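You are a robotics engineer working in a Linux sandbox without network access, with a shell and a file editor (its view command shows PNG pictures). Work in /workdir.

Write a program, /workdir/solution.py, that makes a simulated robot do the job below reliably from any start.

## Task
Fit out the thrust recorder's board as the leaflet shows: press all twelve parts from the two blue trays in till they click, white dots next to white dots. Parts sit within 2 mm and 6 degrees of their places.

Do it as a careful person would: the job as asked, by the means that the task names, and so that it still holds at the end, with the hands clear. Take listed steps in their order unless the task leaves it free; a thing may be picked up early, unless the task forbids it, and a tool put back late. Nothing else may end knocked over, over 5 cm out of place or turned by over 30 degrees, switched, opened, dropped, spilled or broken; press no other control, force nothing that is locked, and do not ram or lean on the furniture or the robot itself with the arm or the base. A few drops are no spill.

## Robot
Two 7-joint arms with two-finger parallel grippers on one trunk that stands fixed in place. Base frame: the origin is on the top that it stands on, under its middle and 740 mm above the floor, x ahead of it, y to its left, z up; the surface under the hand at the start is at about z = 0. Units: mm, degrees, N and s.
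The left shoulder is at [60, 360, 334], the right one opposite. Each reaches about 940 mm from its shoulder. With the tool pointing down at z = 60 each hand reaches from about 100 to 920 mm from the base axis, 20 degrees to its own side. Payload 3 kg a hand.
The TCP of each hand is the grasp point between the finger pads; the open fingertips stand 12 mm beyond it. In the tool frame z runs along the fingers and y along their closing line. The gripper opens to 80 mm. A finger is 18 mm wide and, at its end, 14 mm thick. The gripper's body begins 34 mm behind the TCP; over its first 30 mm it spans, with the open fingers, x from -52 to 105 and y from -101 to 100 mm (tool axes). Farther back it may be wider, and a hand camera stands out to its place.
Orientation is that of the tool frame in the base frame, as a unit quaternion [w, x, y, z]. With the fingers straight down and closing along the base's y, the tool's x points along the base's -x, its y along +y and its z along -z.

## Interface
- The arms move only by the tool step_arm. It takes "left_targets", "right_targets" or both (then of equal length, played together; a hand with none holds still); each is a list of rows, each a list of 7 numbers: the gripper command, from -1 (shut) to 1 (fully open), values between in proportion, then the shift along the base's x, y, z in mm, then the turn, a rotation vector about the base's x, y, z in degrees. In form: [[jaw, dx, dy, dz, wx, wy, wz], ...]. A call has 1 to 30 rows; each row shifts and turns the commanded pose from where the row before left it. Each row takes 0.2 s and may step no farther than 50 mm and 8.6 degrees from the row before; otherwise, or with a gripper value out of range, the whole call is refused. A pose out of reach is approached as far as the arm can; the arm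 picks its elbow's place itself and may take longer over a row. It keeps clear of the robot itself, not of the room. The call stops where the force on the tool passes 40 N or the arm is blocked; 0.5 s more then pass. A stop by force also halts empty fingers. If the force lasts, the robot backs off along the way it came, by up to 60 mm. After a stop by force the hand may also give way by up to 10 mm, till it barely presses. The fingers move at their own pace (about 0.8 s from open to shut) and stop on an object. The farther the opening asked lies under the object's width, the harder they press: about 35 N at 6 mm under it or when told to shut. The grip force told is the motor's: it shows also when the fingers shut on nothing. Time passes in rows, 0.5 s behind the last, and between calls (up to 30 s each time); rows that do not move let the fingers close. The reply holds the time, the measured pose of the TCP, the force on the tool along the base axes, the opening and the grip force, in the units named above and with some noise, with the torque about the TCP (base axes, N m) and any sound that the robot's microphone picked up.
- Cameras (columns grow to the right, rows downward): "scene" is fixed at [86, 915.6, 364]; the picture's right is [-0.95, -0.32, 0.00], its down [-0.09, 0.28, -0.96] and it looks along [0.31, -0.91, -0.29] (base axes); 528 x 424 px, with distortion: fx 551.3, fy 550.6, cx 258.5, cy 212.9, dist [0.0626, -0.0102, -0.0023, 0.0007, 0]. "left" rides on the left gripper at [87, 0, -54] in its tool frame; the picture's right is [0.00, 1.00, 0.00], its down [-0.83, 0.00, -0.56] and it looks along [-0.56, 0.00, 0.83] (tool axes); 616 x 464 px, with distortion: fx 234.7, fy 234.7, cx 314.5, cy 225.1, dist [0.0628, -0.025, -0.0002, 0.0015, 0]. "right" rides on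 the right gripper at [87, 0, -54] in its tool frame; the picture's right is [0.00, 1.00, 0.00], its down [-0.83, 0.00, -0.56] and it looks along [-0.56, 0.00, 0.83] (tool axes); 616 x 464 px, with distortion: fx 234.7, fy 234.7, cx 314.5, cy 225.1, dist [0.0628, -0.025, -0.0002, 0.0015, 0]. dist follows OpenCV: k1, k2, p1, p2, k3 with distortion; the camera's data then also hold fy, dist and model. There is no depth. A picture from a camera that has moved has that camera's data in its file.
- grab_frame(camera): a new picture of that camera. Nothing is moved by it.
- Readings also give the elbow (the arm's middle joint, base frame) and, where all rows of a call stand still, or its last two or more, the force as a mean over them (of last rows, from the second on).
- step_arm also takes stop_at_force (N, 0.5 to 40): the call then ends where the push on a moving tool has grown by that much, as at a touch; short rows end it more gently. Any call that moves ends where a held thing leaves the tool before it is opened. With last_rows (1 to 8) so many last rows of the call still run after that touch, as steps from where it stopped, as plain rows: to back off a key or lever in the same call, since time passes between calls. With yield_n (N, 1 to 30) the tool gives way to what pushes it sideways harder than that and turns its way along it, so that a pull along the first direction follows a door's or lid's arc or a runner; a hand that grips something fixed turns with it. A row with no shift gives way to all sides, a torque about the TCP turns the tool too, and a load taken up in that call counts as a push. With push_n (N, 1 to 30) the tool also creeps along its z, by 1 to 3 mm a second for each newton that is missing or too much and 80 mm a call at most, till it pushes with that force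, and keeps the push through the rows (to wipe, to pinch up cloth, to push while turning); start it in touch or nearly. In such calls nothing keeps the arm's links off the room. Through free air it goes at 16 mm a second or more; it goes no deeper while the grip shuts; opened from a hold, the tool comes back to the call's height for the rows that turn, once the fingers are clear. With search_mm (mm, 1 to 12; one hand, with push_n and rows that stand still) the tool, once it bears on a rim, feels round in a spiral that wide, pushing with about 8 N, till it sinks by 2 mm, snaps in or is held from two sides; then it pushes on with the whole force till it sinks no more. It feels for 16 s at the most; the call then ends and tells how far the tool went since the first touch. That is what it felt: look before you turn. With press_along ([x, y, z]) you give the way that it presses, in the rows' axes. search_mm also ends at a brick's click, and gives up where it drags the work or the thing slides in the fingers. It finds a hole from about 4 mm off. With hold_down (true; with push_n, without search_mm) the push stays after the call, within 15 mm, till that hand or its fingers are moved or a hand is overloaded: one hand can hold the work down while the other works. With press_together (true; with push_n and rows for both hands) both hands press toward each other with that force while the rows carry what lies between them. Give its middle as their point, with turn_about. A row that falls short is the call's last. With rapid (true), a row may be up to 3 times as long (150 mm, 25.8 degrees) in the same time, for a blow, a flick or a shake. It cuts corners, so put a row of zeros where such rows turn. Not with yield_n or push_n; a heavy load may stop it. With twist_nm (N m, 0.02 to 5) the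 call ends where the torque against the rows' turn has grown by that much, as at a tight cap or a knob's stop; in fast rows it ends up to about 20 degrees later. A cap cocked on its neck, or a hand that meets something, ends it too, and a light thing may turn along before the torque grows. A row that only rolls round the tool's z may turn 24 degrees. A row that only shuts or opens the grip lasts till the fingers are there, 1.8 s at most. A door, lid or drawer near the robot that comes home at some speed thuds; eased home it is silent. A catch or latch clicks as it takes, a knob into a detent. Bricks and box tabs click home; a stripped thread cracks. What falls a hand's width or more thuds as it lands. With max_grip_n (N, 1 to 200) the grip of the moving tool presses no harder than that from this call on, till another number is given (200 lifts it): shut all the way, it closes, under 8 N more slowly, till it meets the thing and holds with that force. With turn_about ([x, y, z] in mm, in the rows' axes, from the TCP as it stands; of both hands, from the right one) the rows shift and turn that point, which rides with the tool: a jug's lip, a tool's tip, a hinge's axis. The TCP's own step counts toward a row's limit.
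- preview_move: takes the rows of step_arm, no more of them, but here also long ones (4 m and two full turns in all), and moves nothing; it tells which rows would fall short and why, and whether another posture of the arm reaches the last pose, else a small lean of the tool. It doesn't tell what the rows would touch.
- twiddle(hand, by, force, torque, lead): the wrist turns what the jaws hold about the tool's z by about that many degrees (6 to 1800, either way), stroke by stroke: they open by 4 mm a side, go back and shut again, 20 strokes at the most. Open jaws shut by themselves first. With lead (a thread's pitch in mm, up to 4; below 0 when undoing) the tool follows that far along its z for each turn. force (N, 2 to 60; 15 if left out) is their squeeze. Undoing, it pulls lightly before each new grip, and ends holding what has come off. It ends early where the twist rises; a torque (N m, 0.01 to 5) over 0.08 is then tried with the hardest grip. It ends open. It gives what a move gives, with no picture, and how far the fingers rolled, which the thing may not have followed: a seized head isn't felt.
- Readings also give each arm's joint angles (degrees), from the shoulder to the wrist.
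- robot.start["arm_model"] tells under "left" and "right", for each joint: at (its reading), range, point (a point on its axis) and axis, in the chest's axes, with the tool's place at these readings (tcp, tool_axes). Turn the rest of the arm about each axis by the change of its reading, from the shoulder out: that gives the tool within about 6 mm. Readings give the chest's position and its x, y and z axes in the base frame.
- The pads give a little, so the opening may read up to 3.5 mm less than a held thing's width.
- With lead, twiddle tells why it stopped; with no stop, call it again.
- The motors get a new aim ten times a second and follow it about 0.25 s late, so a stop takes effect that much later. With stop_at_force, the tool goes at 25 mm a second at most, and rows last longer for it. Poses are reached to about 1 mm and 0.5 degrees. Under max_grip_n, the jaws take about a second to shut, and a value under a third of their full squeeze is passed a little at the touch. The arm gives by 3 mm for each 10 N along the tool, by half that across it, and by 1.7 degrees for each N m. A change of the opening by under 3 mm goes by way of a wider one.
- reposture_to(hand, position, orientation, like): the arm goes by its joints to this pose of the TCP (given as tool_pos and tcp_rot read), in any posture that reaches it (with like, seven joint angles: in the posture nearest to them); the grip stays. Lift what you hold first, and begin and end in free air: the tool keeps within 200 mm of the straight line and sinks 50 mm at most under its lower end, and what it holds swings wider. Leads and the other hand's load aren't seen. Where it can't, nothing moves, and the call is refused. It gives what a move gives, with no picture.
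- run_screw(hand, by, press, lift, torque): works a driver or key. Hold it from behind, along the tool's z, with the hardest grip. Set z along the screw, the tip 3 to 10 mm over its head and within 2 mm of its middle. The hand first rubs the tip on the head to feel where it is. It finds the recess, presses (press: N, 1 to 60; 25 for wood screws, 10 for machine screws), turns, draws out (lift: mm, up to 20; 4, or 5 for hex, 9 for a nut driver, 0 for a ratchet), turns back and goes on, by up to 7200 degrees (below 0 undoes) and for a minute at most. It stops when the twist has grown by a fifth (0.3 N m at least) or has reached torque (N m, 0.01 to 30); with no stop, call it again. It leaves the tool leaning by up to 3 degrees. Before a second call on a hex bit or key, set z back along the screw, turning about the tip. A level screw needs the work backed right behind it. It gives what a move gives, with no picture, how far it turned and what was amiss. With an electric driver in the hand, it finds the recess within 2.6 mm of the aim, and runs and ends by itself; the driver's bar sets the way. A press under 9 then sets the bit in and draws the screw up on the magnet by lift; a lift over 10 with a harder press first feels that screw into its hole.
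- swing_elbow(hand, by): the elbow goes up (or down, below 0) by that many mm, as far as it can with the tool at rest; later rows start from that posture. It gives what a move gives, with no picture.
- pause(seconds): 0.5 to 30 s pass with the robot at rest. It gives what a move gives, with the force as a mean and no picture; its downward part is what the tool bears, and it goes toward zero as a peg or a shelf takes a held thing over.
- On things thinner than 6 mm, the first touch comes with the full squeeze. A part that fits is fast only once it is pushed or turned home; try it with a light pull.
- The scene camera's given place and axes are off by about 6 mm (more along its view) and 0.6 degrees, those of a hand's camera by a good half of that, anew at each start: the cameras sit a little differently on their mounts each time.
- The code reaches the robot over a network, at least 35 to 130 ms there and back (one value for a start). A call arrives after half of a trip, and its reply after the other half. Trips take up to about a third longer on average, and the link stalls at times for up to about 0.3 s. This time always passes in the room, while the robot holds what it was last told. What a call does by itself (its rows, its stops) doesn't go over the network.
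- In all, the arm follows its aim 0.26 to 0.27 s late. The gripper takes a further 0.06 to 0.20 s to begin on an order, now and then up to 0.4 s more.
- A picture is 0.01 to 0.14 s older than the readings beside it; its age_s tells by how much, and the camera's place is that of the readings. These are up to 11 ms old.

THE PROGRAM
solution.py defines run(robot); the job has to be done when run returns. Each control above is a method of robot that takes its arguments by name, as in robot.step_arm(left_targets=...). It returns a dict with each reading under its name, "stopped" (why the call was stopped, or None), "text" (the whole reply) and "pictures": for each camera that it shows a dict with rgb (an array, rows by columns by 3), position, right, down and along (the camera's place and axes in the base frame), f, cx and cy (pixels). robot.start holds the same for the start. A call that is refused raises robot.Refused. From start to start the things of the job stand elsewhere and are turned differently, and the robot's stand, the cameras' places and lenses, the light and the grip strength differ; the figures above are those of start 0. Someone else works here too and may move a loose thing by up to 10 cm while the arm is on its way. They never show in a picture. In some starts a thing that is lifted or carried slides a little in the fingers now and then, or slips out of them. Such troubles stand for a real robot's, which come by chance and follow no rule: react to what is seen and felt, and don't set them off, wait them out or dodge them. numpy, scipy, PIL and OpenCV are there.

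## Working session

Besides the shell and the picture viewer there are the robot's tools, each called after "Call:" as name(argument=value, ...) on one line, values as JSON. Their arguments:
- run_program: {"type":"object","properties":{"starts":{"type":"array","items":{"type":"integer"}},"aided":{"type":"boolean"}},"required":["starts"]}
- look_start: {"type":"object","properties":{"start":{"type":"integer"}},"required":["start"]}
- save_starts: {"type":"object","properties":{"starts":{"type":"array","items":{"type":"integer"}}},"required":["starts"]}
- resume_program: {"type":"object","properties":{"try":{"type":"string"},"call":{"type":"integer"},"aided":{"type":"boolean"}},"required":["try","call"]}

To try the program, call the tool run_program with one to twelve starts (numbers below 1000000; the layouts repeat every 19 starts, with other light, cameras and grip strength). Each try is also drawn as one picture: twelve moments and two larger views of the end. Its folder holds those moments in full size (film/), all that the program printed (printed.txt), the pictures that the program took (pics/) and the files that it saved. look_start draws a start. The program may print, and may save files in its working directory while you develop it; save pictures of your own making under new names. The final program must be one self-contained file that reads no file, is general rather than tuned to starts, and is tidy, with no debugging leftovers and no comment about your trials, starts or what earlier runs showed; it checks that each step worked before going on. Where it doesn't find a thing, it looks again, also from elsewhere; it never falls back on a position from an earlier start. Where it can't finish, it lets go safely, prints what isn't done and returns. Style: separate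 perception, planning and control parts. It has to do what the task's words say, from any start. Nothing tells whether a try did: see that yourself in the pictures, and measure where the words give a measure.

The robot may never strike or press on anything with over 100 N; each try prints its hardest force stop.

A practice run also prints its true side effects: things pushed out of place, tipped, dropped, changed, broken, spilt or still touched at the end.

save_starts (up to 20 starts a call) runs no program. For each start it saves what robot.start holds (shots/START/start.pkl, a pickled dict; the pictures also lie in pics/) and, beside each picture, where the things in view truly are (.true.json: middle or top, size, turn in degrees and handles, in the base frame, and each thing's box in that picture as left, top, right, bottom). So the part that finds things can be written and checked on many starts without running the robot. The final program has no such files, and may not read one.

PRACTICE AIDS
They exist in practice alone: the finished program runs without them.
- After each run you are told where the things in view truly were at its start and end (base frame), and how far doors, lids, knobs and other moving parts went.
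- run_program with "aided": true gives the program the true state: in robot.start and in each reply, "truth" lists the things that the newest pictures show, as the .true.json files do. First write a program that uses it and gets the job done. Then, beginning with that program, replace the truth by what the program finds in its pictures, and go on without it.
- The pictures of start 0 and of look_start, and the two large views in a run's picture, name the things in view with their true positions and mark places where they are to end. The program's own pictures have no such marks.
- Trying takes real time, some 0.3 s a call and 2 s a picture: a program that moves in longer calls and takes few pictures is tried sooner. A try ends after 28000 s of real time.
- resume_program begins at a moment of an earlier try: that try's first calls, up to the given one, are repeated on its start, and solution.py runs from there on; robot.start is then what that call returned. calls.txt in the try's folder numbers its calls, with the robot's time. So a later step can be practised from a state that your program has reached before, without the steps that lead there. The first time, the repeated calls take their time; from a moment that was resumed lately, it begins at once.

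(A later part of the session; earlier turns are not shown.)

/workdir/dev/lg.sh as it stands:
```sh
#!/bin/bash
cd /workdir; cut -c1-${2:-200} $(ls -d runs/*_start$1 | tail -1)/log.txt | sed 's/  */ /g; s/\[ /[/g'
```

View /workdir/dev/scenes.png

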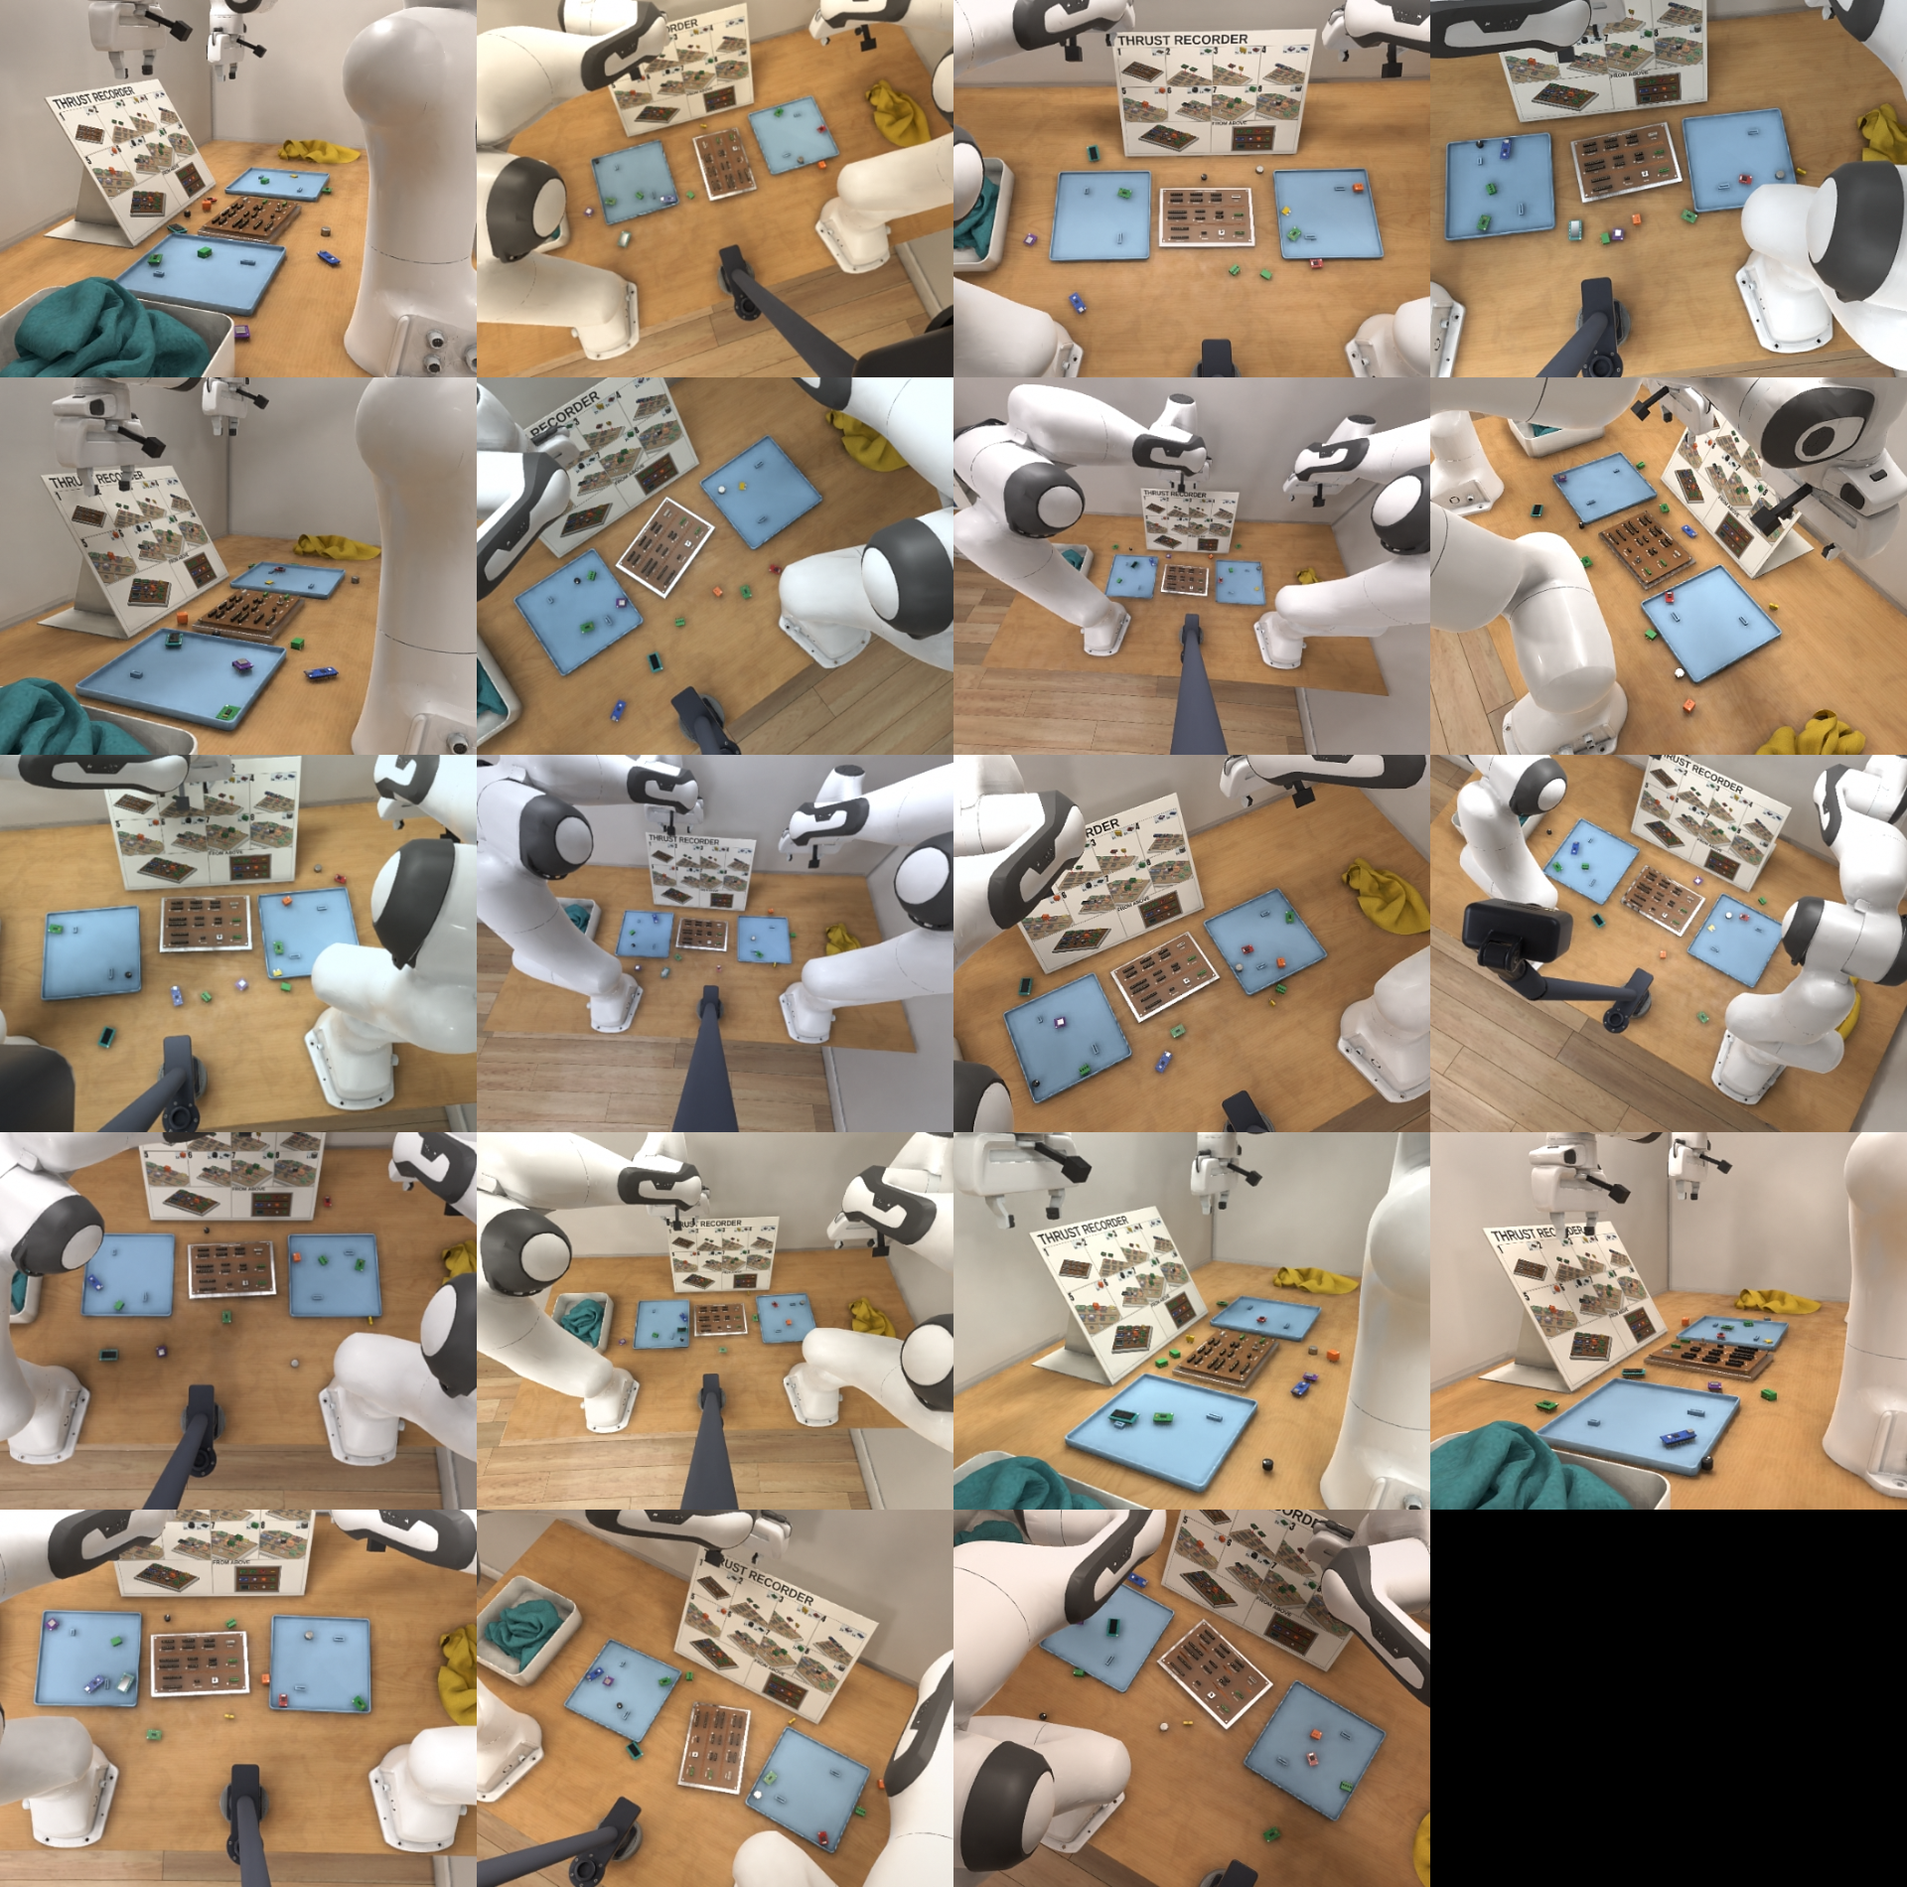

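```bash
cd /workdir; for s in 0 1 2 3 4 5 6 7 8 9; do dev/lg.sh $s 400 | grep -E '=====|press|push_home|passed its' | awk -v s=$s '/=====/{l=$3; next} {print s,l,$0}' | sed 's/press //' | cut -c1-215; done | awk '!/BUZZER/ || c++<8'
```

```text
0 THRUST  131 True c4.4 h0.1 [402.7 66.8 36.8] y-184 t0 7.1/1 6.6/1 4.7/1 4.5/2 4.4/6 4.2/8 4.0/12 3.1/14 0.4/8 0.1/12 0.1/4 side [1.1 -0.8] F [0. -5.] 
1 THRUST  154 True c4.6 h0.5 [272.6 -32.7 37.1] y-183 t0 7.5/1 6.5/1 6.0/1 4.6/6 4.1/5 3.9/7 3.4/10 1.3/7 0.5/10 0.5/5 side [-0.6 0. ] F [-1. 2.] 
1 TORQUE  194 True c4.7 h0.2 [322.4 -35.3 37.6] y-183 t0 6.4/1 5.6/1 4.7/3 4.2/7 4.0/5 3.8/9 3.3/12 0.5/7 0.2/10 0.2/4 side [-0.3 0. ] F [-2. 2.] 
1 FUSE  229 True c4.0 h-0.2 [410.5 -43.5 40.4] y87 t12 6.0/0 5.5/0 4.4/2 4.0/5 3.6/7 3.5/7 3.2/10 1.7/9 0.3/7 -0.2/12 -0.2/2 side [-0.3 -0.3] F [-3. 4.] 
1 CURRENT  267 True c5.0 h0.4 [367.5 -38. 36.5] y-3 t0 6.4/0 5.9/2 5.0/3 4.6/4 3.6/6 3.6/6 2.6/9 0.9/7 0.4/7 0.4/1 side [-0.3 0.2] F [1. 1.] 
1 CLOCK  337 True c4.0 h0.0 [324.5 -80.7 37. ] y-183 t0 7.2/0 6.7/0 5.0/1 4.9/2 4.0/3 3.5/8 3.0/12 0.1/7 0.0/10 0.0/7 side [-1.2 -0.7] F [-4. -2.] 
1 CPU  505 True c3.8 h-0.3 [271.7 -76.8 37.3] y-3 t0 6.4/0 5.8/2 4.3/0 4.3/2 3.8/5 2.8/5 2.1/6 1.6/8 0.0/7 -0.3/10 -0.3/-1 side [-0.8 -0.2] F [0. -1.] 
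1 RELAY  606 True c3.4 h-0.9 [368.3 -83.3 42. ] y-183 t13 7.5/0 6.1/1 5.2/0 4.8/2 4.4/2 3.4/3 3.0/6 2.2/6 1.7/8 -0.0/8 -0.9/8 -0.9/2 side [1.1 -1.4] F [-3. -4.] 
1 BUZZER 1164 False c0.7 h0.3 [330.7 -123.8 42.5] y-160 t0 6.9/-1 6.0/-1 4.1/1 3.2/-0 2.3/0 1.3/-0 0.9/2 0.7/7 0.6/11 0.5/15 0.4/18 0.3/22 0.6/6 side [2.1 -1. ] F [1. -0.] 
1 BUZZER 1186 False c0.9 h-0.0 [330.6 -123.8 42.4] y-160 t0 6.3/-0 5.2/-0 4.4/0 3.0/0 1.5/-0 1.0/2 0.9/5 0.7/8 0.6/12 0.3/15 0.3/18 -0.0/26 0.3/8 side [0.9 -1. ] F [-0. 2.] 
1 BUZZER 1208 False c0.7 h0.1 [329.3 -124. 42.5] y-160 t0 6.6/-0 5.0/-1 4.2/0 3.0/-0 1.3/1 0.6/2 0.7/5 0.6/7 0.3/11 0.3/15 0.2/19 0.1/22 0.5/6 side [1.1 -1.4] F [1. 1.] 
1 BUZZER 1229 False c0.5 h0.1 [332. -123. 42.5] y-160 t0 7.0/0 5.7/0 4.7/-0 3.8/0 2.2/0 0.7/-0 0.5/4 0.3/7 0.2/11 0.2/16 0.1/21 0.5/4 side [1.1 -0.3] F [0. -1.] 
1 BUZZER 1249 False c0.5 h0.1 [331.2 -124.7 42.5] y-160 t0 6.1/0 5.1/1 3.4/0 2.6/-0 1.4/0 0.6/0 0.5/3 0.3/8 0.3/14 0.2/18 0.1/23 0.4/6 side [1.1 -1.5] F [-1. 1.] 
1 BUZZER 1270 False c0.6 h-0.1 [330.2 -122.5 42.5] y-160 t1 6.8/1 5.8/0 4.3/-0 2.9/-0 1.7/1 0.8/-0 0.6/3 0.4/7 0.4/8 0.2/16 0.0/18 -0.1/22 0.6/4 side [1.2 -1.5] F [1. 1.] 
1 BUZZER 1290 False c0.5 h-0.0 [328.1 -124.6 42.5] y-160 t1 7.2/-1 6.4/-0 5.2/0 4.3/-0 3.2/-1 1.9/-1 0.6/1 0.5/4 0.3/7 0.1/15 -0.0/20 0.3/4 side [1.2 -1. ] F [-1. -1.] 
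1 BUZZER 1311 False c0.5 h-0.6 [333.5 -122.7 42.5] y-160 t1 7.2/-1 5.5/0 3.8/0 3.0/-1 2.0/-0 1.1/0 0.5/3 0.3/7 0.2/11 0.2/15 -0.2/18 -0.6/25 -0.2/8 side [1.6 -1.3] F [0. -0.] 
2 THRUST  129 True c6.0 h1.5 [397.6 70. 37. ] y-91 t12 7.4/0 6.4/-0 6.0/3 5.2/5 5.1/6 5.0/10 4.8/10 4.3/14 4.0/18 1.5/15 1.5/18 1.5/5 side [1. 1.] F [12. -1.] 
2 TORQUE  169 True c4.4 h0.5 [396.9 27.1 36.5] y-90 t0 7.1/1 6.1/1 4.9/1 4.4/1 4.4/5 4.1/7 3.9/10 3.5/13 3.1/13 0.5/9 0.5/14 0.5/2 side [0.4 0.9] F [4. -0.] 
2 FUSE  350 False c-0.2 h-1.8 [394.5 -64.4 43.8] y-181 t0 6.9/-0 5.8/-0 4.8/0 3.8/-0 2.8/-0 1.4/0 0.2/-0 0.0/2 -0.2/4 -0.3/8 -0.2/10 -0.4/11 -1.5/15 -1.5/15 -1.8/20 -1.5/4 side [0.6 0. ] F [-3. -2.] 
2 FUSE  368 True c3.5 h-0.8 [396.1 -64.7 43.7] y-181 t0 7.6/-0 6.4/-0 5.6/1 5.1/2 4.0/2 3.5/4 3.2/5 3.0/7 2.2/9 1.1/10 -0.6/8 -0.8/9 -0.8/3 side [0.6 0.3] F [3. -2.] 
2 CURRENT  412 True c4.1 h-0.2 [401. -18.5 37.7] y-0 t0 6.7/-1 5.5/1 4.6/2 4.1/3 3.4/5 3.0/7 2.9/7 2.2/8 0.1/7 -0.2/10 -0.2/2 side [-0.7 -0.2] F [-1. 1.] 
3 THRUST  128 True c4.3 h0.1 [374.7 -0.7 37.4] y-264 t0 6.8/2 6.3/1 4.9/2 4.3/5 3.8/5 2.9/6 2.7/9 0.8/6 0.1/8 0.2/0 side [-0.3 0.4] F [-0. 6.] 
3 TORQUE  172 False c0.2 h0.1 [381.2 -47.6 36.7] y-173 t0 6.3/-0 5.1/0 4.1/1 3.1/-1 1.8/-0 0.6/-0 0.2/3 0.2/6 0.2/8 0.1/13 0.1/16 0.1/17 0.1/20 0.2/6 side [0.3 0.7] F [-3. -2.] 
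3 TORQUE  191 stop row 2 (left hand): the force on the tool passed its limit at 40 N (the readings are from after the stop)
3 TORQUE  192 False c-inf h-0.1 [380.9 -47.5 36.9] y-173 t0 6.3/0 4.8/-1 4.7/3 4.7/4 4.4/8 -0.0/2 -0.0/3 -0.0/5 -0.0/11 -0.0/14 -0.1/16 -0.1/1 4.9/0 side [0.4 1. ] F [1. -1.] 
3 TORQUE  213 True c4.0 h0.0 [379.4 -47.4 36.8] y-172 t0 7.0/0 6.2/0 5.5/1 4.8/2 4.0/5 3.5/7 3.5/8 3.3/13 3.0/14 0.0/11 0.0/15 0.0/4 side [-0.8 -1.1] F [-6. -8.] 
5 THRUST  192 True c4.3 h0.1 [394.8 -78.6 36.9] y-249 t0 7.0/0 6.1/1 5.6/1 5.2/2 4.3/4 3.8/6 3.3/8 1.9/9 0.2/9 0.1/13 0.1/7 side [-0.4 0.5] F [1. 2.] 
6   42 stop row 7 (right hand): the force on the tool passed its limit at 40 N (the readings are from after the stop)
6 THRUST  130 False c4.8 h4.5 [306.7 106.6 38.1] y-2 t0 6.8/-0 5.6/1 4.9/1 4.8/4 4.7/7 4.5/16 4.5/20 4.2/3 side [-0.1 0.2] F [-0. -0.] 
6 THRUST  147 True c4.9 h-0.2 [307.8 106.6 38.2] y-2 t0 7.5/0 5.4/0 4.9/3 3.7/4 2.8/5 2.8/5 1.4/7 0.5/8 0.1/12 -0.2/16 -0.2/9 side [1.1 0.2] F [5. 0.] 
7 THRUST  127 True c5.1 h0.3 [390.2 6. 36.9] y-266 t0 7.4/-0 6.6/0 5.9/1 5.1/3 4.6/4 3.7/6 3.5/8 2.1/9 0.4/9 0.3/10 0.3/2 side [-0.4 0.2] F [1. 2.] 
7 TORQUE  168 True c5.0 h0.3 [393.2 -39.8 37.5] y4 t0 6.3/2 5.9/1 5.0/3 4.5/5 3.5/6 3.2/8 2.3/10 0.4/8 0.3/9 0.3/-0 side [-0.3 0.6] F [2. -1.] 
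7 FUSE  249 True c4.3 h-0.6 [400.5 -133.1 38.6] y-266 t0 6.9/0 5.9/0 5.1/1 4.3/3 3.5/4 3.1/7 1.8/9 1.5/10 -0.4/8 -0.6/11 -0.6/4 side [-1.4 0.2] F [-1. 7.] 
7 CURRENT  326 False c4.8 h-0.4 [398.3 -83.3 37.3] y-86 t0 7.8/-1 5.7/-0 4.7/0 4.5/4 4.4/6 4.8/9 4.7/11 0.1/4 -0.0/5 -0.0/6 -0.4/10 -0.4/15 -0.4/15 -0.4/18 -0.4/22 -0.3/6 side [-0.9 1. ] F [3. -1.] 
7 CURRENT  356 False c0.2 h-0.6 [397.4 -86.3 44.5] y-86 t0 6.7/-0 5.1/0 4.1/0 2.7/0 1.1/-0 0.3/-0 0.2/3 0.1/5 0.0/7 0.0/10 -0.1/13 -0.2/16 -0.2/19 -0.4/19 -0.6/19 -0.7/22 -0.7/23 -0.6/28 -0.2/7 side [-2.4 1.3] F [0.
7 CURRENT  358 push_home ok 
7 CURRENT  425 True c3.6 h-0.1 [395.6 -85.9 37.9] y4 t0 7.8/-0 6.7/0 6.1/1 5.0/2 3.8/2 3.6/4 2.9/8 1.7/8 0.3/7 -0.1/13 -0.1/-1 side [-0.9 -0.1] F [-1. 1.] 
7 CLOCK  485 True c4.3 h-0.2 [350.6 -53.2 37.3] y-266 t0 6.3/-0 5.5/1 4.3/3 3.3/4 3.2/7 2.8/9 1.9/9 0.1/8 -0.2/11 -0.2/4 side [-0.4 0.2] F [-5. 5.] 
7 CPU  530 False c0.8 h0.2 [350.8 2.4 37.6] y-176 t1 5.7/-1 4.7/0 3.5/-0 2.5/1 1.1/-0 0.8/3 0.8/6 0.7/8 0.7/11 0.6/14 0.2/16 0.2/18 0.2/22 0.7/4 side [1. -1.] F [-1. -1.] 
7 CPU  551 False c0.5 h0.5 [352.6 2.2 37.6] y-176 t1 7.9/-0 6.7/-1 4.8/1 4.0/-0 2.8/-1 1.6/-0 0.3/2 0.3/4 0.2/6 0.1/10 0.1/11 0.5/17 0.5/19 0.7/7 side [1. -1.8] F [-2. 2.] 
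7 CPU  570 False c0.6 h0.2 [352.5 2.4 37.6] y-177 t2 6.3/-0 5.1/-1 4.2/-0 3.2/0 1.8/1 0.7/1 0.6/4 0.5/5 0.5/9 0.4/13 0.4/14 0.2/19 0.3/5 side [1. -1.3] F [1. 3.] 
7 CPU  592 False c0.5 h-0.3 [359.8 1.6 37.9] y-177 t2 7.0/1 5.8/0 4.7/0 2.7/-0 1.8/-0 0.7/0 0.6/2 0.5/6 0.4/8 0.4/11 0.3/15 0.3/19 -0.3/23 -0.1/7 side [0.7 -0.9] F [-4. 3.] 
7 CPU  615 False c-0.1 h-0.3 [359.6 -0.3 37.9] y-177 t2 5.9/-1 4.9/0 4.7/3 3.1/2 1.9/1 0.1/1 0.1/1 -0.1/8 -0.1/7 -0.2/12 -0.2/14 -0.2/17 -0.3/19 -0.1/5 side [0.6 -1.4] F [-0. -1.] 
7 CPU  637 False c-0.1 h-0.2 [360.8 1.8 37.8] y-177 t2 7.5/0 6.1/-1 5.0/-1 3.8/1 2.6/-0 1.2/1 -0.0/0 -0.1/7 -0.2/9 -0.3/15 -0.2/18 -0.2/17 -0.2/21 -0.1/9 side [-0.2 -0.4] F [-3. 2.] 
7 CPU  661 False c-0.2 h-0.5 [359.8 0.2 38. ] y-177 t2 6.8/-0 5.9/0 4.3/0 3.2/0 2.2/0 1.3/-0 -0.2/2 -0.2/4 -0.3/9 -0.3/11 -0.5/14 -0.5/18 -0.5/23 -0.3/5 side [0.7 -1.9] F [-2. 2.] 
7 CPU  685 False c-2.2 h-2.5 [367. 0.3 37.9] y-177 t2 7.2/0 6.1/-1 4.6/-1 3.5/-0 2.4/1 1.6/1 -0.1/0 -1.5/0 -2.0/2 -2.2/6 -2.2/8 -2.3/11 -2.3/14 -2.3/17 -2.5/23 -2.2/5 side [1.2 -1.1] F [-1. 1.] 
7 CPU  753 True c4.6 h0.3 [348.1 1.7 37.3] y-86 t0 6.7/1 5.9/2 5.0/2 4.6/3 4.3/5 2.9/6 2.4/7 0.7/7 0.3/8 0.3/1 side [-0.6 -1.3] F [3. -6.] 
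7 RELAY  840 True c4.0 h0.3 [352.2 -95. 40.4] y4 t1 7.1/-2 6.2/1 4.8/2 4.0/4 3.8/6 2.7/8 2.4/8 0.7/7 0.3/9 0.3/-0 side [-0.5 0.3] F [0. 0.] 
7 DISPLAY  914 True c4.5 h-0.0 [302.9 -8.8 38.2] y4 t0 6.8/0 5.9/-0 5.3/1 4.5/3 4.1/5 3.7/6 2.6/7 0.8/7 -0.0/7 -0.0/3 side [-0.3 0.6] F [4. -0.] 
7 MOTOR 1011 True c5.0 h-0.0 [356.2 -138.9 44.4] y4 t1 7.0/0 5.8/1 5.0/3 4.5/4 3.6/6 3.1/6 2.2/8 2.0/9 0.3/6 -0.0/8 -0.0/3 side [-0.4 -0.2] F [0. 2.] 
7 POWER 1109 False c5.3 h5.0 [312.9 -143.6 43.7] y-176 t1 6.5/-0 5.6/0 5.3/3 5.2/5 5.1/6 5.0/9 4.9/12 4.9/14 5.0/15 5.2/4 side [1.2 2.6] F [-0. -1.] 
7 POWER 1126 False c5.6 h4.8 [313.1 -143.8 43.5] y-176 t1 6.6/1 5.6/0 5.6/3 5.3/5 5.2/8 5.1/10 5.0/14 5.0/15 4.8/18 4.8/20 5.2/4 side [1.4 1.7] F [-2. -2.] 
7 POWER 1146 False c5.5 h4.8 [311.5 -143.9 43.5] y-176 t2 6.8/-0 5.6/1 5.5/3 5.0/5 4.9/8 4.9/9 4.8/10 4.7/18 4.9/18 4.8/20 5.1/5 side [0.9 0.8] F [-1. -1.] 
7 POWER 1164 False c5.1 h4.7 [314.7 -143.7 43.6] y-176 t2 6.7/1 6.1/0 5.1/3 5.1/5 5.0/7 4.8/12 4.8/15 4.8/14 4.7/19 5.0/5 side [0.1 2.2] F [-6. -3.] 
7 POWER 1185 False c5.1 h4.8 [313.7 -145.2 43.5] y-176 t3 6.0/-0 5.4/1 5.2/2 5.1/4 4.8/6 4.8/10 4.6/12 4.6/14 4.5/19 4.8/18 4.8/20 5.1/3 side [-0.2 2.5] F [-3. -0.] 
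7 POWER 1204 False c5.4 h5.0 [313.6 -142.6 43.5] y-176 t3 6.8/-1 5.8/0 5.4/3 5.4/4 5.3/8 5.2/8 5.0/11 5.0/14 5.3/5 side [1.1 0.8] F [-1. -2.] 
7 POWER 1224 False c5.3 h4.6 [310.8 -144. 43.4] y-176 t4 7.1/-0 6.6/-0 5.5/1 5.3/5 5.2/7 5.0/10 5.0/13 4.7/16 4.7/19 4.6/19 5.0/8 side [2.3 2.4] F [-1. -2.] 
7 POWER 1241 False c8.2 h7.7 [317.1 -143.7 43.5] y-176 t5 8.7/2 8.2/6 8.2/8 8.0/11 7.7/13 7.7/7 side [1. -0.5] F [-3. -8.] 
7 POWER 1438 False c4.6 h3.8 [313.7 -144.1 44.9] y-176 t0 7.0/1 6.1/0 4.9/1 4.6/3 4.2/6 4.2/7 4.1/9 4.0/14 4.0/16 3.9/18 3.8/21 4.3/5 side [-0. 2.3] F [-2. -2.] 
7 POWER 1455 False c4.2 h3.8 [313.8 -144. 44.9] y-176 t0 5.9/0 4.9/0 4.2/2 4.2/3 4.1/6 4.1/10 4.1/10 4.1/12 4.0/17 3.8/20 4.3/3 side [-0.2 1.9] F [-4. -3.] 
7 POWER 1471 False c4.0 h3.8 [312.2 -144.1 45. ] y-176 t1 6.1/-1 5.0/0 4.2/0 4.0/4 3.9/6 3.9/10 3.9/11 3.9/13 3.9/16 3.8/21 4.3/4 side [1. 2.2] F [0. -1.] 
7 POWER 1483 False c8.4 h8.0 [314.1 -144. 43.9] y-176 t1 8.4/10 8.0/11 7.9/9 side [1.6 -0.3] F [1. -5.] 
7 POWER 1500 False c6.5 h6.0 [316.3 -145. 47.3] y-176 t0 6.7/1 6.6/2 6.5/5 6.5/7 6.4/10 6.4/11 6.0/13 6.7/3 side [1.3 1.9] F [-1. -0.] 
7 POWER 1520 True c4.9 h0.2 [317.9 -142.5 48.7] y-176 t0 7.9/-1 6.6/0 5.9/2 4.9/3 4.9/3 3.4/6 3.3/6 2.8/8 0.5/8 0.2/9 0.2/4 side [-0.5 0.1] F [-4. -1.] 
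7 MENU 1656 True c-inf h-1.4 [310.4 -103.3 40.4] y-265 t1 12.5/-0 11.8/-0 10.4/-1 9.2/0 9.2/0 8.5/0 8.0/2 7.8/4 5.9/0 5.0/0 4.1/0 3.9/-0 3.3/1 2.1/0 1.3/1 1.2/0 0.0/1 -0.5/3 -1.4/1 -1.4/0 side [-1.1 0.4] F [-5. 2.] 
8 THRUST  133 True c3.8 h-0.4 [409.9 -8. 38.1] y-4 t0 7.7/-0 6.2/-0 5.6/2 5.3/2 4.4/2 3.8/6 3.3/5 2.5/7 1.9/8 -0.2/7 -0.4/9 -0.4/2 side [-0.4 -0.4] F [-4. 2.] 
8 TORQUE  201 True c4.6 h0.1 [407.9 -53.9 36.8] y-4 t0 7.5/-1 6.5/1 5.9/1 5.0/2 4.6/3 3.5/6 3.4/7 3.1/10 3.0/12 1.8/10 0.2/9 0.1/14 0.1/1 side [-0.6 -0.9] F [-2. 4.] 
8 FUSE  324 True c4.7 h-0.1 [402. -145.9 43.5] y-4 t0 6.7/0 5.6/2 4.7/4 4.4/5 4.4/6 3.5/6 2.7/8 2.5/8 0.4/8 -0.1/11 -0.1/6 side [-1.2 -0.6] F [4. 2.] 
8 CURRENT  369 True c4.0 h-0.3 [403.9 -100. 37.4] y-4 t0 7.2/1 6.4/1 4.7/1 4.0/4 3.7/5 2.9/7 2.6/8 2.5/8 0.1/7 -0.3/10 -0.3/4 side [-0.9 0.4] F [1. 0.] 
8 CLOCK  411 True c4.6 h0.3 [364.6 -57. 37. ] y-94 t0 6.0/0 5.0/0 5.0/-1 4.6/3 4.2/6 4.2/9 4.0/13 4.1/14 3.7/14 0.3/10 0.3/12 0.3/1 side [-2.9 -1.2] F [-4. -1.] 
8 CPU  452 stop row 3 (left hand): the force on the tool passed its limit at 40 N (the readings are from after the stop)
8 CPU  454 True c-inf h0.9 [367.8 -2.2 36.1] y-94 t0 7.5/-0 6.4/0 5.4/0 4.2/2 3.9/4 3.7/7 3.2/9 2.8/9 1.9/10 0.9/1 0.9/3 1.0/-7 side [-2.3 -0.7] F [4. -2.] 
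8 RELAY  496 True c4.7 h-0.0 [361. -102.1 40.7] y-184 t0 7.6/-1 6.4/0 5.7/2 4.7/4 4.2/4 3.3/7 3.1/10 2.8/12 0.4/8 -0.0/10 -0.0/1 side [0.4 0.2] F [-3. 2.] 
9 THRUST  144 True c5.0 h0.3 [371.7 117.9 36.9] y-92 t0 7.3/-0 7.3/-1 5.2/0 5.0/3 4.7/5 4.4/6 4.0/8 2.8/10 1.3/7 0.3/9 0.3/3 side [-1.5 -0.2] F [-2. -1.] 
9 TORQUE  187 True c4.3 h0.1 [369. 68.9 37.8] y88 t0 6.4/1 5.4/-1 4.6/-0 4.3/3 4.1/5 3.6/6 3.0/8 2.0/7 0.2/7 0.1/9 0.1/3 side [0.2 -0. ] F [1. -3.] 
9 FUSE  233 True c3.6 h-0.7 [360.7 -22.6 47.4] y-3 t12 6.7/0 5.5/0 5.0/1 4.5/1 3.6/4 3.3/6 2.1/5 1.4/9 -0.6/8 -0.7/9 -0.7/1 side [-1.6 0.1] F [-0. 0.] 
9 CURRENT  277 True c4.4 h-0.2 [366.8 21.4 37.4] y87 t0 6.3/-0 5.8/2 4.9/1 4.4/3 4.0/4 3.8/5 2.9/7 2.6/8 0.6/6 -0.2/9 -0.2/1 side [-1.2 -0.3] F [2. -2.] 
```

```bash
cd /workdir; L(){ dev/lg.sh $1 400 | awk -v a=$2 -v b=$3 '$1>=a && $1<=b' | grep -vE '^ *[a-z]{4}\[' | cut -c1-${4:-135}; }; echo 7;  L 7 30 75; L 7 279 365; L 7 488 600; L 7 1042 1130; echo 2; L 2 290 368; echo 6; L 6 38 45; L 6 100 150
```

```text
7
 38 stop row 8 (right hand): TOUCH
 40 feel_table_height 0.40 
 40 calibrate 6 views [2.75 2.96 -3.18] [0.04 -0.05 -0.59] board [351.06 -64.82 0.29] -85.8 misfit 1.08 (15s)
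 65 stop row 7 (left hand): TOUCH
 67 feel_table_height 0.40 
 67 calibrate 6 views [0.98 0.14 -5.94] [-0.13 0.1 0.03] board [351.7 -65.92 0.17] -86.0 misfit 1.12 (14s)
 279 put_down [230. -102. 7.] 
 279 ===== CURRENT t=446 cpu=108
 282 recognise 1v current module [233.1 -103.6 8.1] y139 up[-0. 0. 1.] low1.8 s5.2 m0.53 TRUE d[0.1 0.4 2.1] dyaw -1 tilt 0 
 285 recognise 2v current module [233.1 -103.5 6.8] y139 up[-0. -0. 1.] low0.4 s4.9 m0.42 TRUE d[0.1 0.5 0.8] dyaw -1 tilt 0 
 288 pick left [233.1 -103.5 18. ] y-221 t0 in part [0. 0. 17.7] open 26 cost 0.0
 293 refit 1v [0.8 -1.1 -0. 0.1] s4.7 TRUE d[0.9 -0.7 0.6] dyaw -1 tilt 0 
 299 ease_in short -0.2 off [0.5 0.2 0.2] F [0.5 0.2 -0.6] 
 301 grip w 16.8/18.0 F [-0.1 0.9 -0.3] 
 305 fit_grip [-2.4 -1.1 -0. 0. 0.1 0.3] marks [466, -54] TRUE d[0.8 -1.2 0.3] dyaw -0 tilt 1 
 305 follow_board True 0.41 [0.5 -0.5 0.2 -0.2] 
 326 press False c4.8 h-0.4 [398.3 -83.3 37.3] y-86 t0 7.8/-1 5.7/-0 4.7/0 4.5/4 4.4/6 4.8/9 4.7/11 0.1/4 -0.0/5 -0.0/6 -0.4/10 -0.4/15
 356 press False c0.2 h-0.6 [397.4 -86.3 44.5] y-86 t0 6.7/-0 5.1/0 4.1/0 2.7/0 1.1/-0 0.3/-0 0.2/3 0.1/5 0.0/7 0.0/10 -0.1/13 -0.2/16 
 358 push_home ok 
 359 refit 1v [3.5 -0.1 -0. 8.6] s1.8 TRUE d[-1.1 -0.4 0.2] dyaw 9 tilt 0 
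 362 follow_board True 0.42 [0. 0. 0.1 -0. ] 
 362 refit 1v [5. -0.1 0.1 -0.5] s2.8 TRUE d[0.5 -0.4 0.2] dyaw -1 tilt 0 
 365 follow_board True 0.49 [0.1 -0.1 0.1 0.3] 
 365 refit 1v [-0.8 -0.6 0. 0.9] s-0.8 TRUE d[-5.2 -0.8 0.2] dyaw 1 tilt 0 
 365 !!! SETBACK in check_seated the current module is not seen in its socket
 488 refit 1v [0.2 -0.2 -0. -0.9] s2.2 TRUE d[0.2 0.1 0.3] dyaw -1 tilt 0 
 488 ===== CPU t=769 cpu=158
 491 recognise 1v processor [472.1 -73. 12.4] y96 up[0. -0. 1.] low6.0 s1.6 m0.33 TRUE d[0.1 -0. 6.4] dyaw -0 tilt 0 
 494 recognise 2v processor [472.2 -72.8 7.5] y95 up[-0. -0. 1.] low1.0 s1.8 m0.43 TRUE d[0.2 0.2 1.5] dyaw -1 tilt 0 
 495 pick right [472.2 -72.8 18.2] y5 t0 in part [0. 0. 17.7] open 48 cost 1.8
 499 refit 3v [0. -0.1 0.4 -0.2] s4.8 TRUE d[0.2 0.1 1.4] dyaw -1 tilt 0 
 504 ease_in short -0.0 off [-0.4 0.8 0. ] F [0.5 -0.5 0.2] 
 506 grip w 43.0/44.0 F [0.4 0.2 -1.1] 
 512 fit_grip [-2.9 0.6 0. -0. -0.3 -0.2] marks [0, -125] TRUE d[-2.4 -0.7 0.1] dyaw 0 tilt 1 
 512 follow_board True 0.47 [0.4 -0.2 0.1 -0. ] 
 515 fit_grip [-2.2 0.3 -0. -0. -0.3 -0.3] marks [0, -213] TRUE d[-4.8 -0.8 0.2] dyaw 1 tilt 1 
 515 follow_board True 0.48 [-0.3 0.2 -0. 0. ] 
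 530 press False c0.8 h0.2 [350.8 2.4 37.6] y-176 t1 5.7/-1 4.7/0 3.5/-0 2.5/1 1.1/-0 0.8/3 0.8/6 0.7/8 0.7/11 0.6/14 0.2/16 0.2/18 0.2
 534 fit_grip [-1.9 -0.2 -0. -0. -0.1 -0. ] marks [0, -206] TRUE d[-6.7 -0.3 0.7] dyaw 1 tilt 1 
 534 follow_board True 0.48 [0. -0. 0. 0.] 
 551 press False c0.5 h0.5 [352.6 2.2 37.6] y-176 t1 7.9/-0 6.7/-1 4.8/1 4.0/-0 2.8/-1 1.6/-0 0.3/2 0.3/4 0.2/6 0.1/10 0.1/11 0.5/17 0.
 555 fit_grip [-1.4 0.1 -0. -0.1 -0.5 -0.2] marks [0, -216] TRUE d[-8.2 -0.8 0.2] dyaw 1 tilt 1 
 555 follow_board True 0.49 [0.1 0.1 -0.1 -0. ] 
 570 press False c0.6 h0.2 [352.5 2.4 37.6] y-177 t2 6.3/-0 5.1/-1 4.2/-0 3.2/0 1.8/1 0.7/1 0.6/4 0.5/5 0.5/9 0.4/13 0.4/14 0.2/19 0.3/
 574 fit_grip [-3. -0.4 -0. -0.1 -0.3 -0.3] marks [0, -183] TRUE d[-10.5 -1.1 0.1] dyaw 2 tilt 2 
 574 follow_board True 0.46 [0.2 -0.1 -0. 0. ] 
 577 fit_grip [-1.5 -0.6 -0. -0.1 0. -0.2] marks [0, -131] TRUE d[-12.6 0.3 -0.2] dyaw 1 tilt 2 
 577 follow_board True 0.47 [-0.3 0.1 0.1 0. ] 
 592 press False c0.5 h-0.3 [359.8 1.6 37.9] y-177 t2 7.0/1 5.8/0 4.7/0 2.7/-0 1.8/-0 0.7/0 0.6/2 0.5/6 0.4/8 0.4/11 0.3/15 0.3/19 -0.3
 596 fit_grip [-1. -0.5 0. -0. 0. 0.1] marks [0, -133] TRUE d[-13.5 0.3 0. ] dyaw 1 tilt 0 
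 596 follow_board True 0.47 [0.3 -0.2 0.1 0. ] 
1042 put_down [370. 137. 10.] 
1042 ===== POWER t=1550 cpu=268
1045 recognise 1v terminal plug [371.8 138.4 10.8] y94 up[-0. -1. -0.] low5.0 s5.3 m0.26 TRUE d[0.8 -0.6 0.8] dyaw 0 tilt 90 
1048 recognise 2v terminal plug [371.8 138.3 10.2] y94 up[-0. -1. -0.] low4.4 s4.4 m0.25 TRUE d[0.8 -0.7 0.2] dyaw 0 tilt 90 
1052 pick right [379.1 138.9 16.9] y-176 t0 in part [0. -6.9 2.5] open 29 cost 0.0
1057 refit 1v [-0.6 1. 0. 0.1] s4.4 TRUE d[0.1 0.3 0.1] dyaw 1 tilt 90 
1062 ease_in short 0.2 off [-0.8 0.3 -0.2] F [-1. 0.6 -0.5] 
1064 grip w 19.7/21.0 F [-0.5 0.2 -0.9] 
1065 hand_over [400. 0. 140.] [400. 17.7 157.7] y-90 t45
1068 fit_grip [-2. 0. -0. -0.1 0.2 -0.3] marks [1244, 0] TRUE d[0.6 1.8 0.5] dyaw 1 tilt 45 
1078 fit_offered [1. 5.4 -0.9 4.5 1.1 -0. ] facing 0 
1084 ease_in short -1.0 off [-0.3 -0.1 1. ] F [0.1 -0.1 0. ] 
1086 grip w 19.7/21.0 F [-1.3 0.1 0.3] 
1092 pv left 14: joint 1, 2 at its end ; short by 7.0 mm and 3.0 degrees; another posture of the arm)
1093 pv left 15: joint 1 at its end ; short by 12.0 mm and 6.0 degrees; another posture of the arm)
1097 fit_grip [0.3 -0.8 0. 0. 0.4 -0. ] marks [279, -717] TRUE d[5.8 -0.7 4.8] dyaw 0 tilt 4 
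1097 follow_board True 0.57 [0.4 0.2 0.4 -0.1] 
1109 press False c5.3 h5.0 [312.9 -143.6 43.7] y-176 t1 6.5/-0 5.6/0 5.3/3 5.2/5 5.1/6 5.0/9 4.9/12 4.9/14 5.0/15 5.2/4 side [1.2 2.6] 
1113 fit_grip [0.1 -0.1 0. 0. 0.5 -0.1] marks [245, -641] TRUE d[6.7 -0.4 4.4] dyaw 0 tilt 5 
1113 follow_board True 0.61 [0.1 -0.1 -0.1 0. ] 
1126 press False c5.6 h4.8 [313.1 -143.8 43.5] y-176 t1 6.6/1 5.6/0 5.6/3 5.3/5 5.2/8 5.1/10 5.0/14 5.0/15 4.8/18 4.8/20 5.2/4 side [1.
1130 fit_grip [0.1 0. 0. 0. 0.6 -0. ] marks [216, -718] TRUE d[5.9 -0.5 5.2] dyaw 1 tilt 5 
1130 follow_board True 0.61 [-0.3 -0. -0. 0. ] 
2
 290 recognise 2v fuse [229.1 15.1 2.2] y179 up[0. 1. 0.] low-0.3 s2.9 m0.35 TRUE d[-0.9 0.1 0.2] dyaw 180 tilt 87 
 290 recognise 2v None amplifier [229. -52. 10.] 
 294 pick right [228.9 7.8 12.8] y89 t0 in part [0. 10.4 1.3] open 27 cost 0.0
 298 refit 1v [1.2 -0.1 0. -0. ] s4.1 TRUE d[0.2 -0. 0.4] dyaw 180 tilt 87 
 302 ease_in short 0.1 off [-1.6 -0.9 -0.1] F [-0.1 -0.3 0.3] 
 304 grip w 17.2/19.0 F [-0.8 -0.4 -0.2] 
 305 hand_over [400. 0. 140.] [400. 16.9 156.9] y-90 t45
 308 fit_grip [-1.7 -0.3 0. 0. -0.6 -0. ] marks [0, 0] TRUE d[0.1 0.4 0.9] dyaw -180 tilt 42 
 318 fit_offered [-2. -0.3 -1.4 1.3 -0.1 -0. ] facing 0 
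 323 ease_in short 0.4 off [0. -0.3 -0.4] F [0.1 -0.7 0.6] 
 325 grip w 18.4/19.0 F [3.6 -0.6 -0.4] 
 333 fit_grip [1.2 0.3 0. -0. 0. 0.1] marks [0, 0] TRUE d[-1.1 -0.2 -0. ] dyaw -180 tilt 2 
 333 follow_board True 0.57 [-1.5 0.3 0.1 0. ] 
 350 press False c-0.2 h-1.8 [394.5 -64.4 43.8] y-181 t0 6.9/-0 5.8/-0 4.8/0 3.8/-0 2.8/-0 1.4/0 0.2/-0 0.0/2 -0.2/4 -0.3/8 -0.2/10 -0.
 354 fit_grip [-1.4 -0.1 -0. 0. 0. -0.1] marks [0, 0] TRUE d[-2.8 -0.2 -1.1] dyaw -180 tilt 1 
 354 follow_board True 0.60 [0.3 -0.1 -0.2 0. ] 
 366 heard: snap
 368 press True c3.5 h-0.8 [396.1 -64.7 43.7] y-181 t0 7.6/-0 6.4/-0 5.6/1 5.1/2 4.0/2 3.5/4 3.2/5 3.0/7 2.2/9 1.1/10 -0.6/8 -0.8/9 -0.
6
 42 stop row 7 (right hand): the force on the tool passed its limit at 40 N (the readings are from after the stop)
 44 feel_table_height 0.70 
 44 calibrate 6 views [-0.8 -1.36 -1.97] [0.17 -0.03 -0.21] board [257.58 40.72 0.53] -92.4 misfit 1.22 (16s)
 100 recognise 1v amplifier [423.8 416. 5.8] y134 up[0. -0. 1.] low0.4 s5.5 m0.16 TRUE d[1.8 1. 0.8] dyaw -1 tilt 0 
 104 recognise 2v amplifier [423.9 416.1 5.9] y134 up[-0. -0. 1.] low0.5 s5.1 m0.17 TRUE d[1.9 1.1 0.9] dyaw -1 tilt 0 (5s)
 105 pick left [421.7 414. 18.2] y-136 t0 in part [0. 3. 17.7] open 38 cost 1.2
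 109 refit 3v [0.2 -0. -0.3 0.1] s4.6 TRUE d[2. 1. 0.6] dyaw -1 tilt 0 
 111 ease_in short 0.5 off [0.6 -0.3 -0.5] F [-0.5 -0.5 -0.2] 
 113 grip w 29.0/30.0 F [-0.6 0.4 0.3] 
 117 fit_grip [-1.4 0.8 0. 0.1 -0.3 0.1] marks [-161, -193] TRUE d[-0.6 0.8 -0.1] dyaw 0 tilt 0 
 117 follow_board True 0.40 [-1.2 0.2 -0.1 -0.1] 
 130 press False c4.8 h4.5 [306.7 106.6 38.1] y-2 t0 6.8/-0 5.6/1 4.9/1 4.8/4 4.7/7 4.5/16 4.5/20 4.2/3 side [-0.1 0.2] F [-0. -0.] 
 134 fit_grip [0.7 -0. 0. 0. -0.2 0.1] marks [-154, -157] TRUE d[-0.7 1.2 -0.5] dyaw 0 tilt 2 
 134 follow_board True 0.41 [0.3 0.2 0.1 -0.1] 
 145 heard: snap
 147 press True c4.9 h-0.2 [307.8 106.6 38.2] y-2 t0 7.5/0 5.4/0 4.9/3 3.7/4 2.8/5 2.8/5 1.4/7 0.5/8 0.1/12 -0.2/16 -0.2/9 side [1.1 0.
 150 refit 1v [1.4 0.3 0. -0.3] s2.2 TRUE d[2.6 0.8 -0.6] dyaw -1 tilt 4 
 150 ===== TORQUE t=251 cpu=69
```

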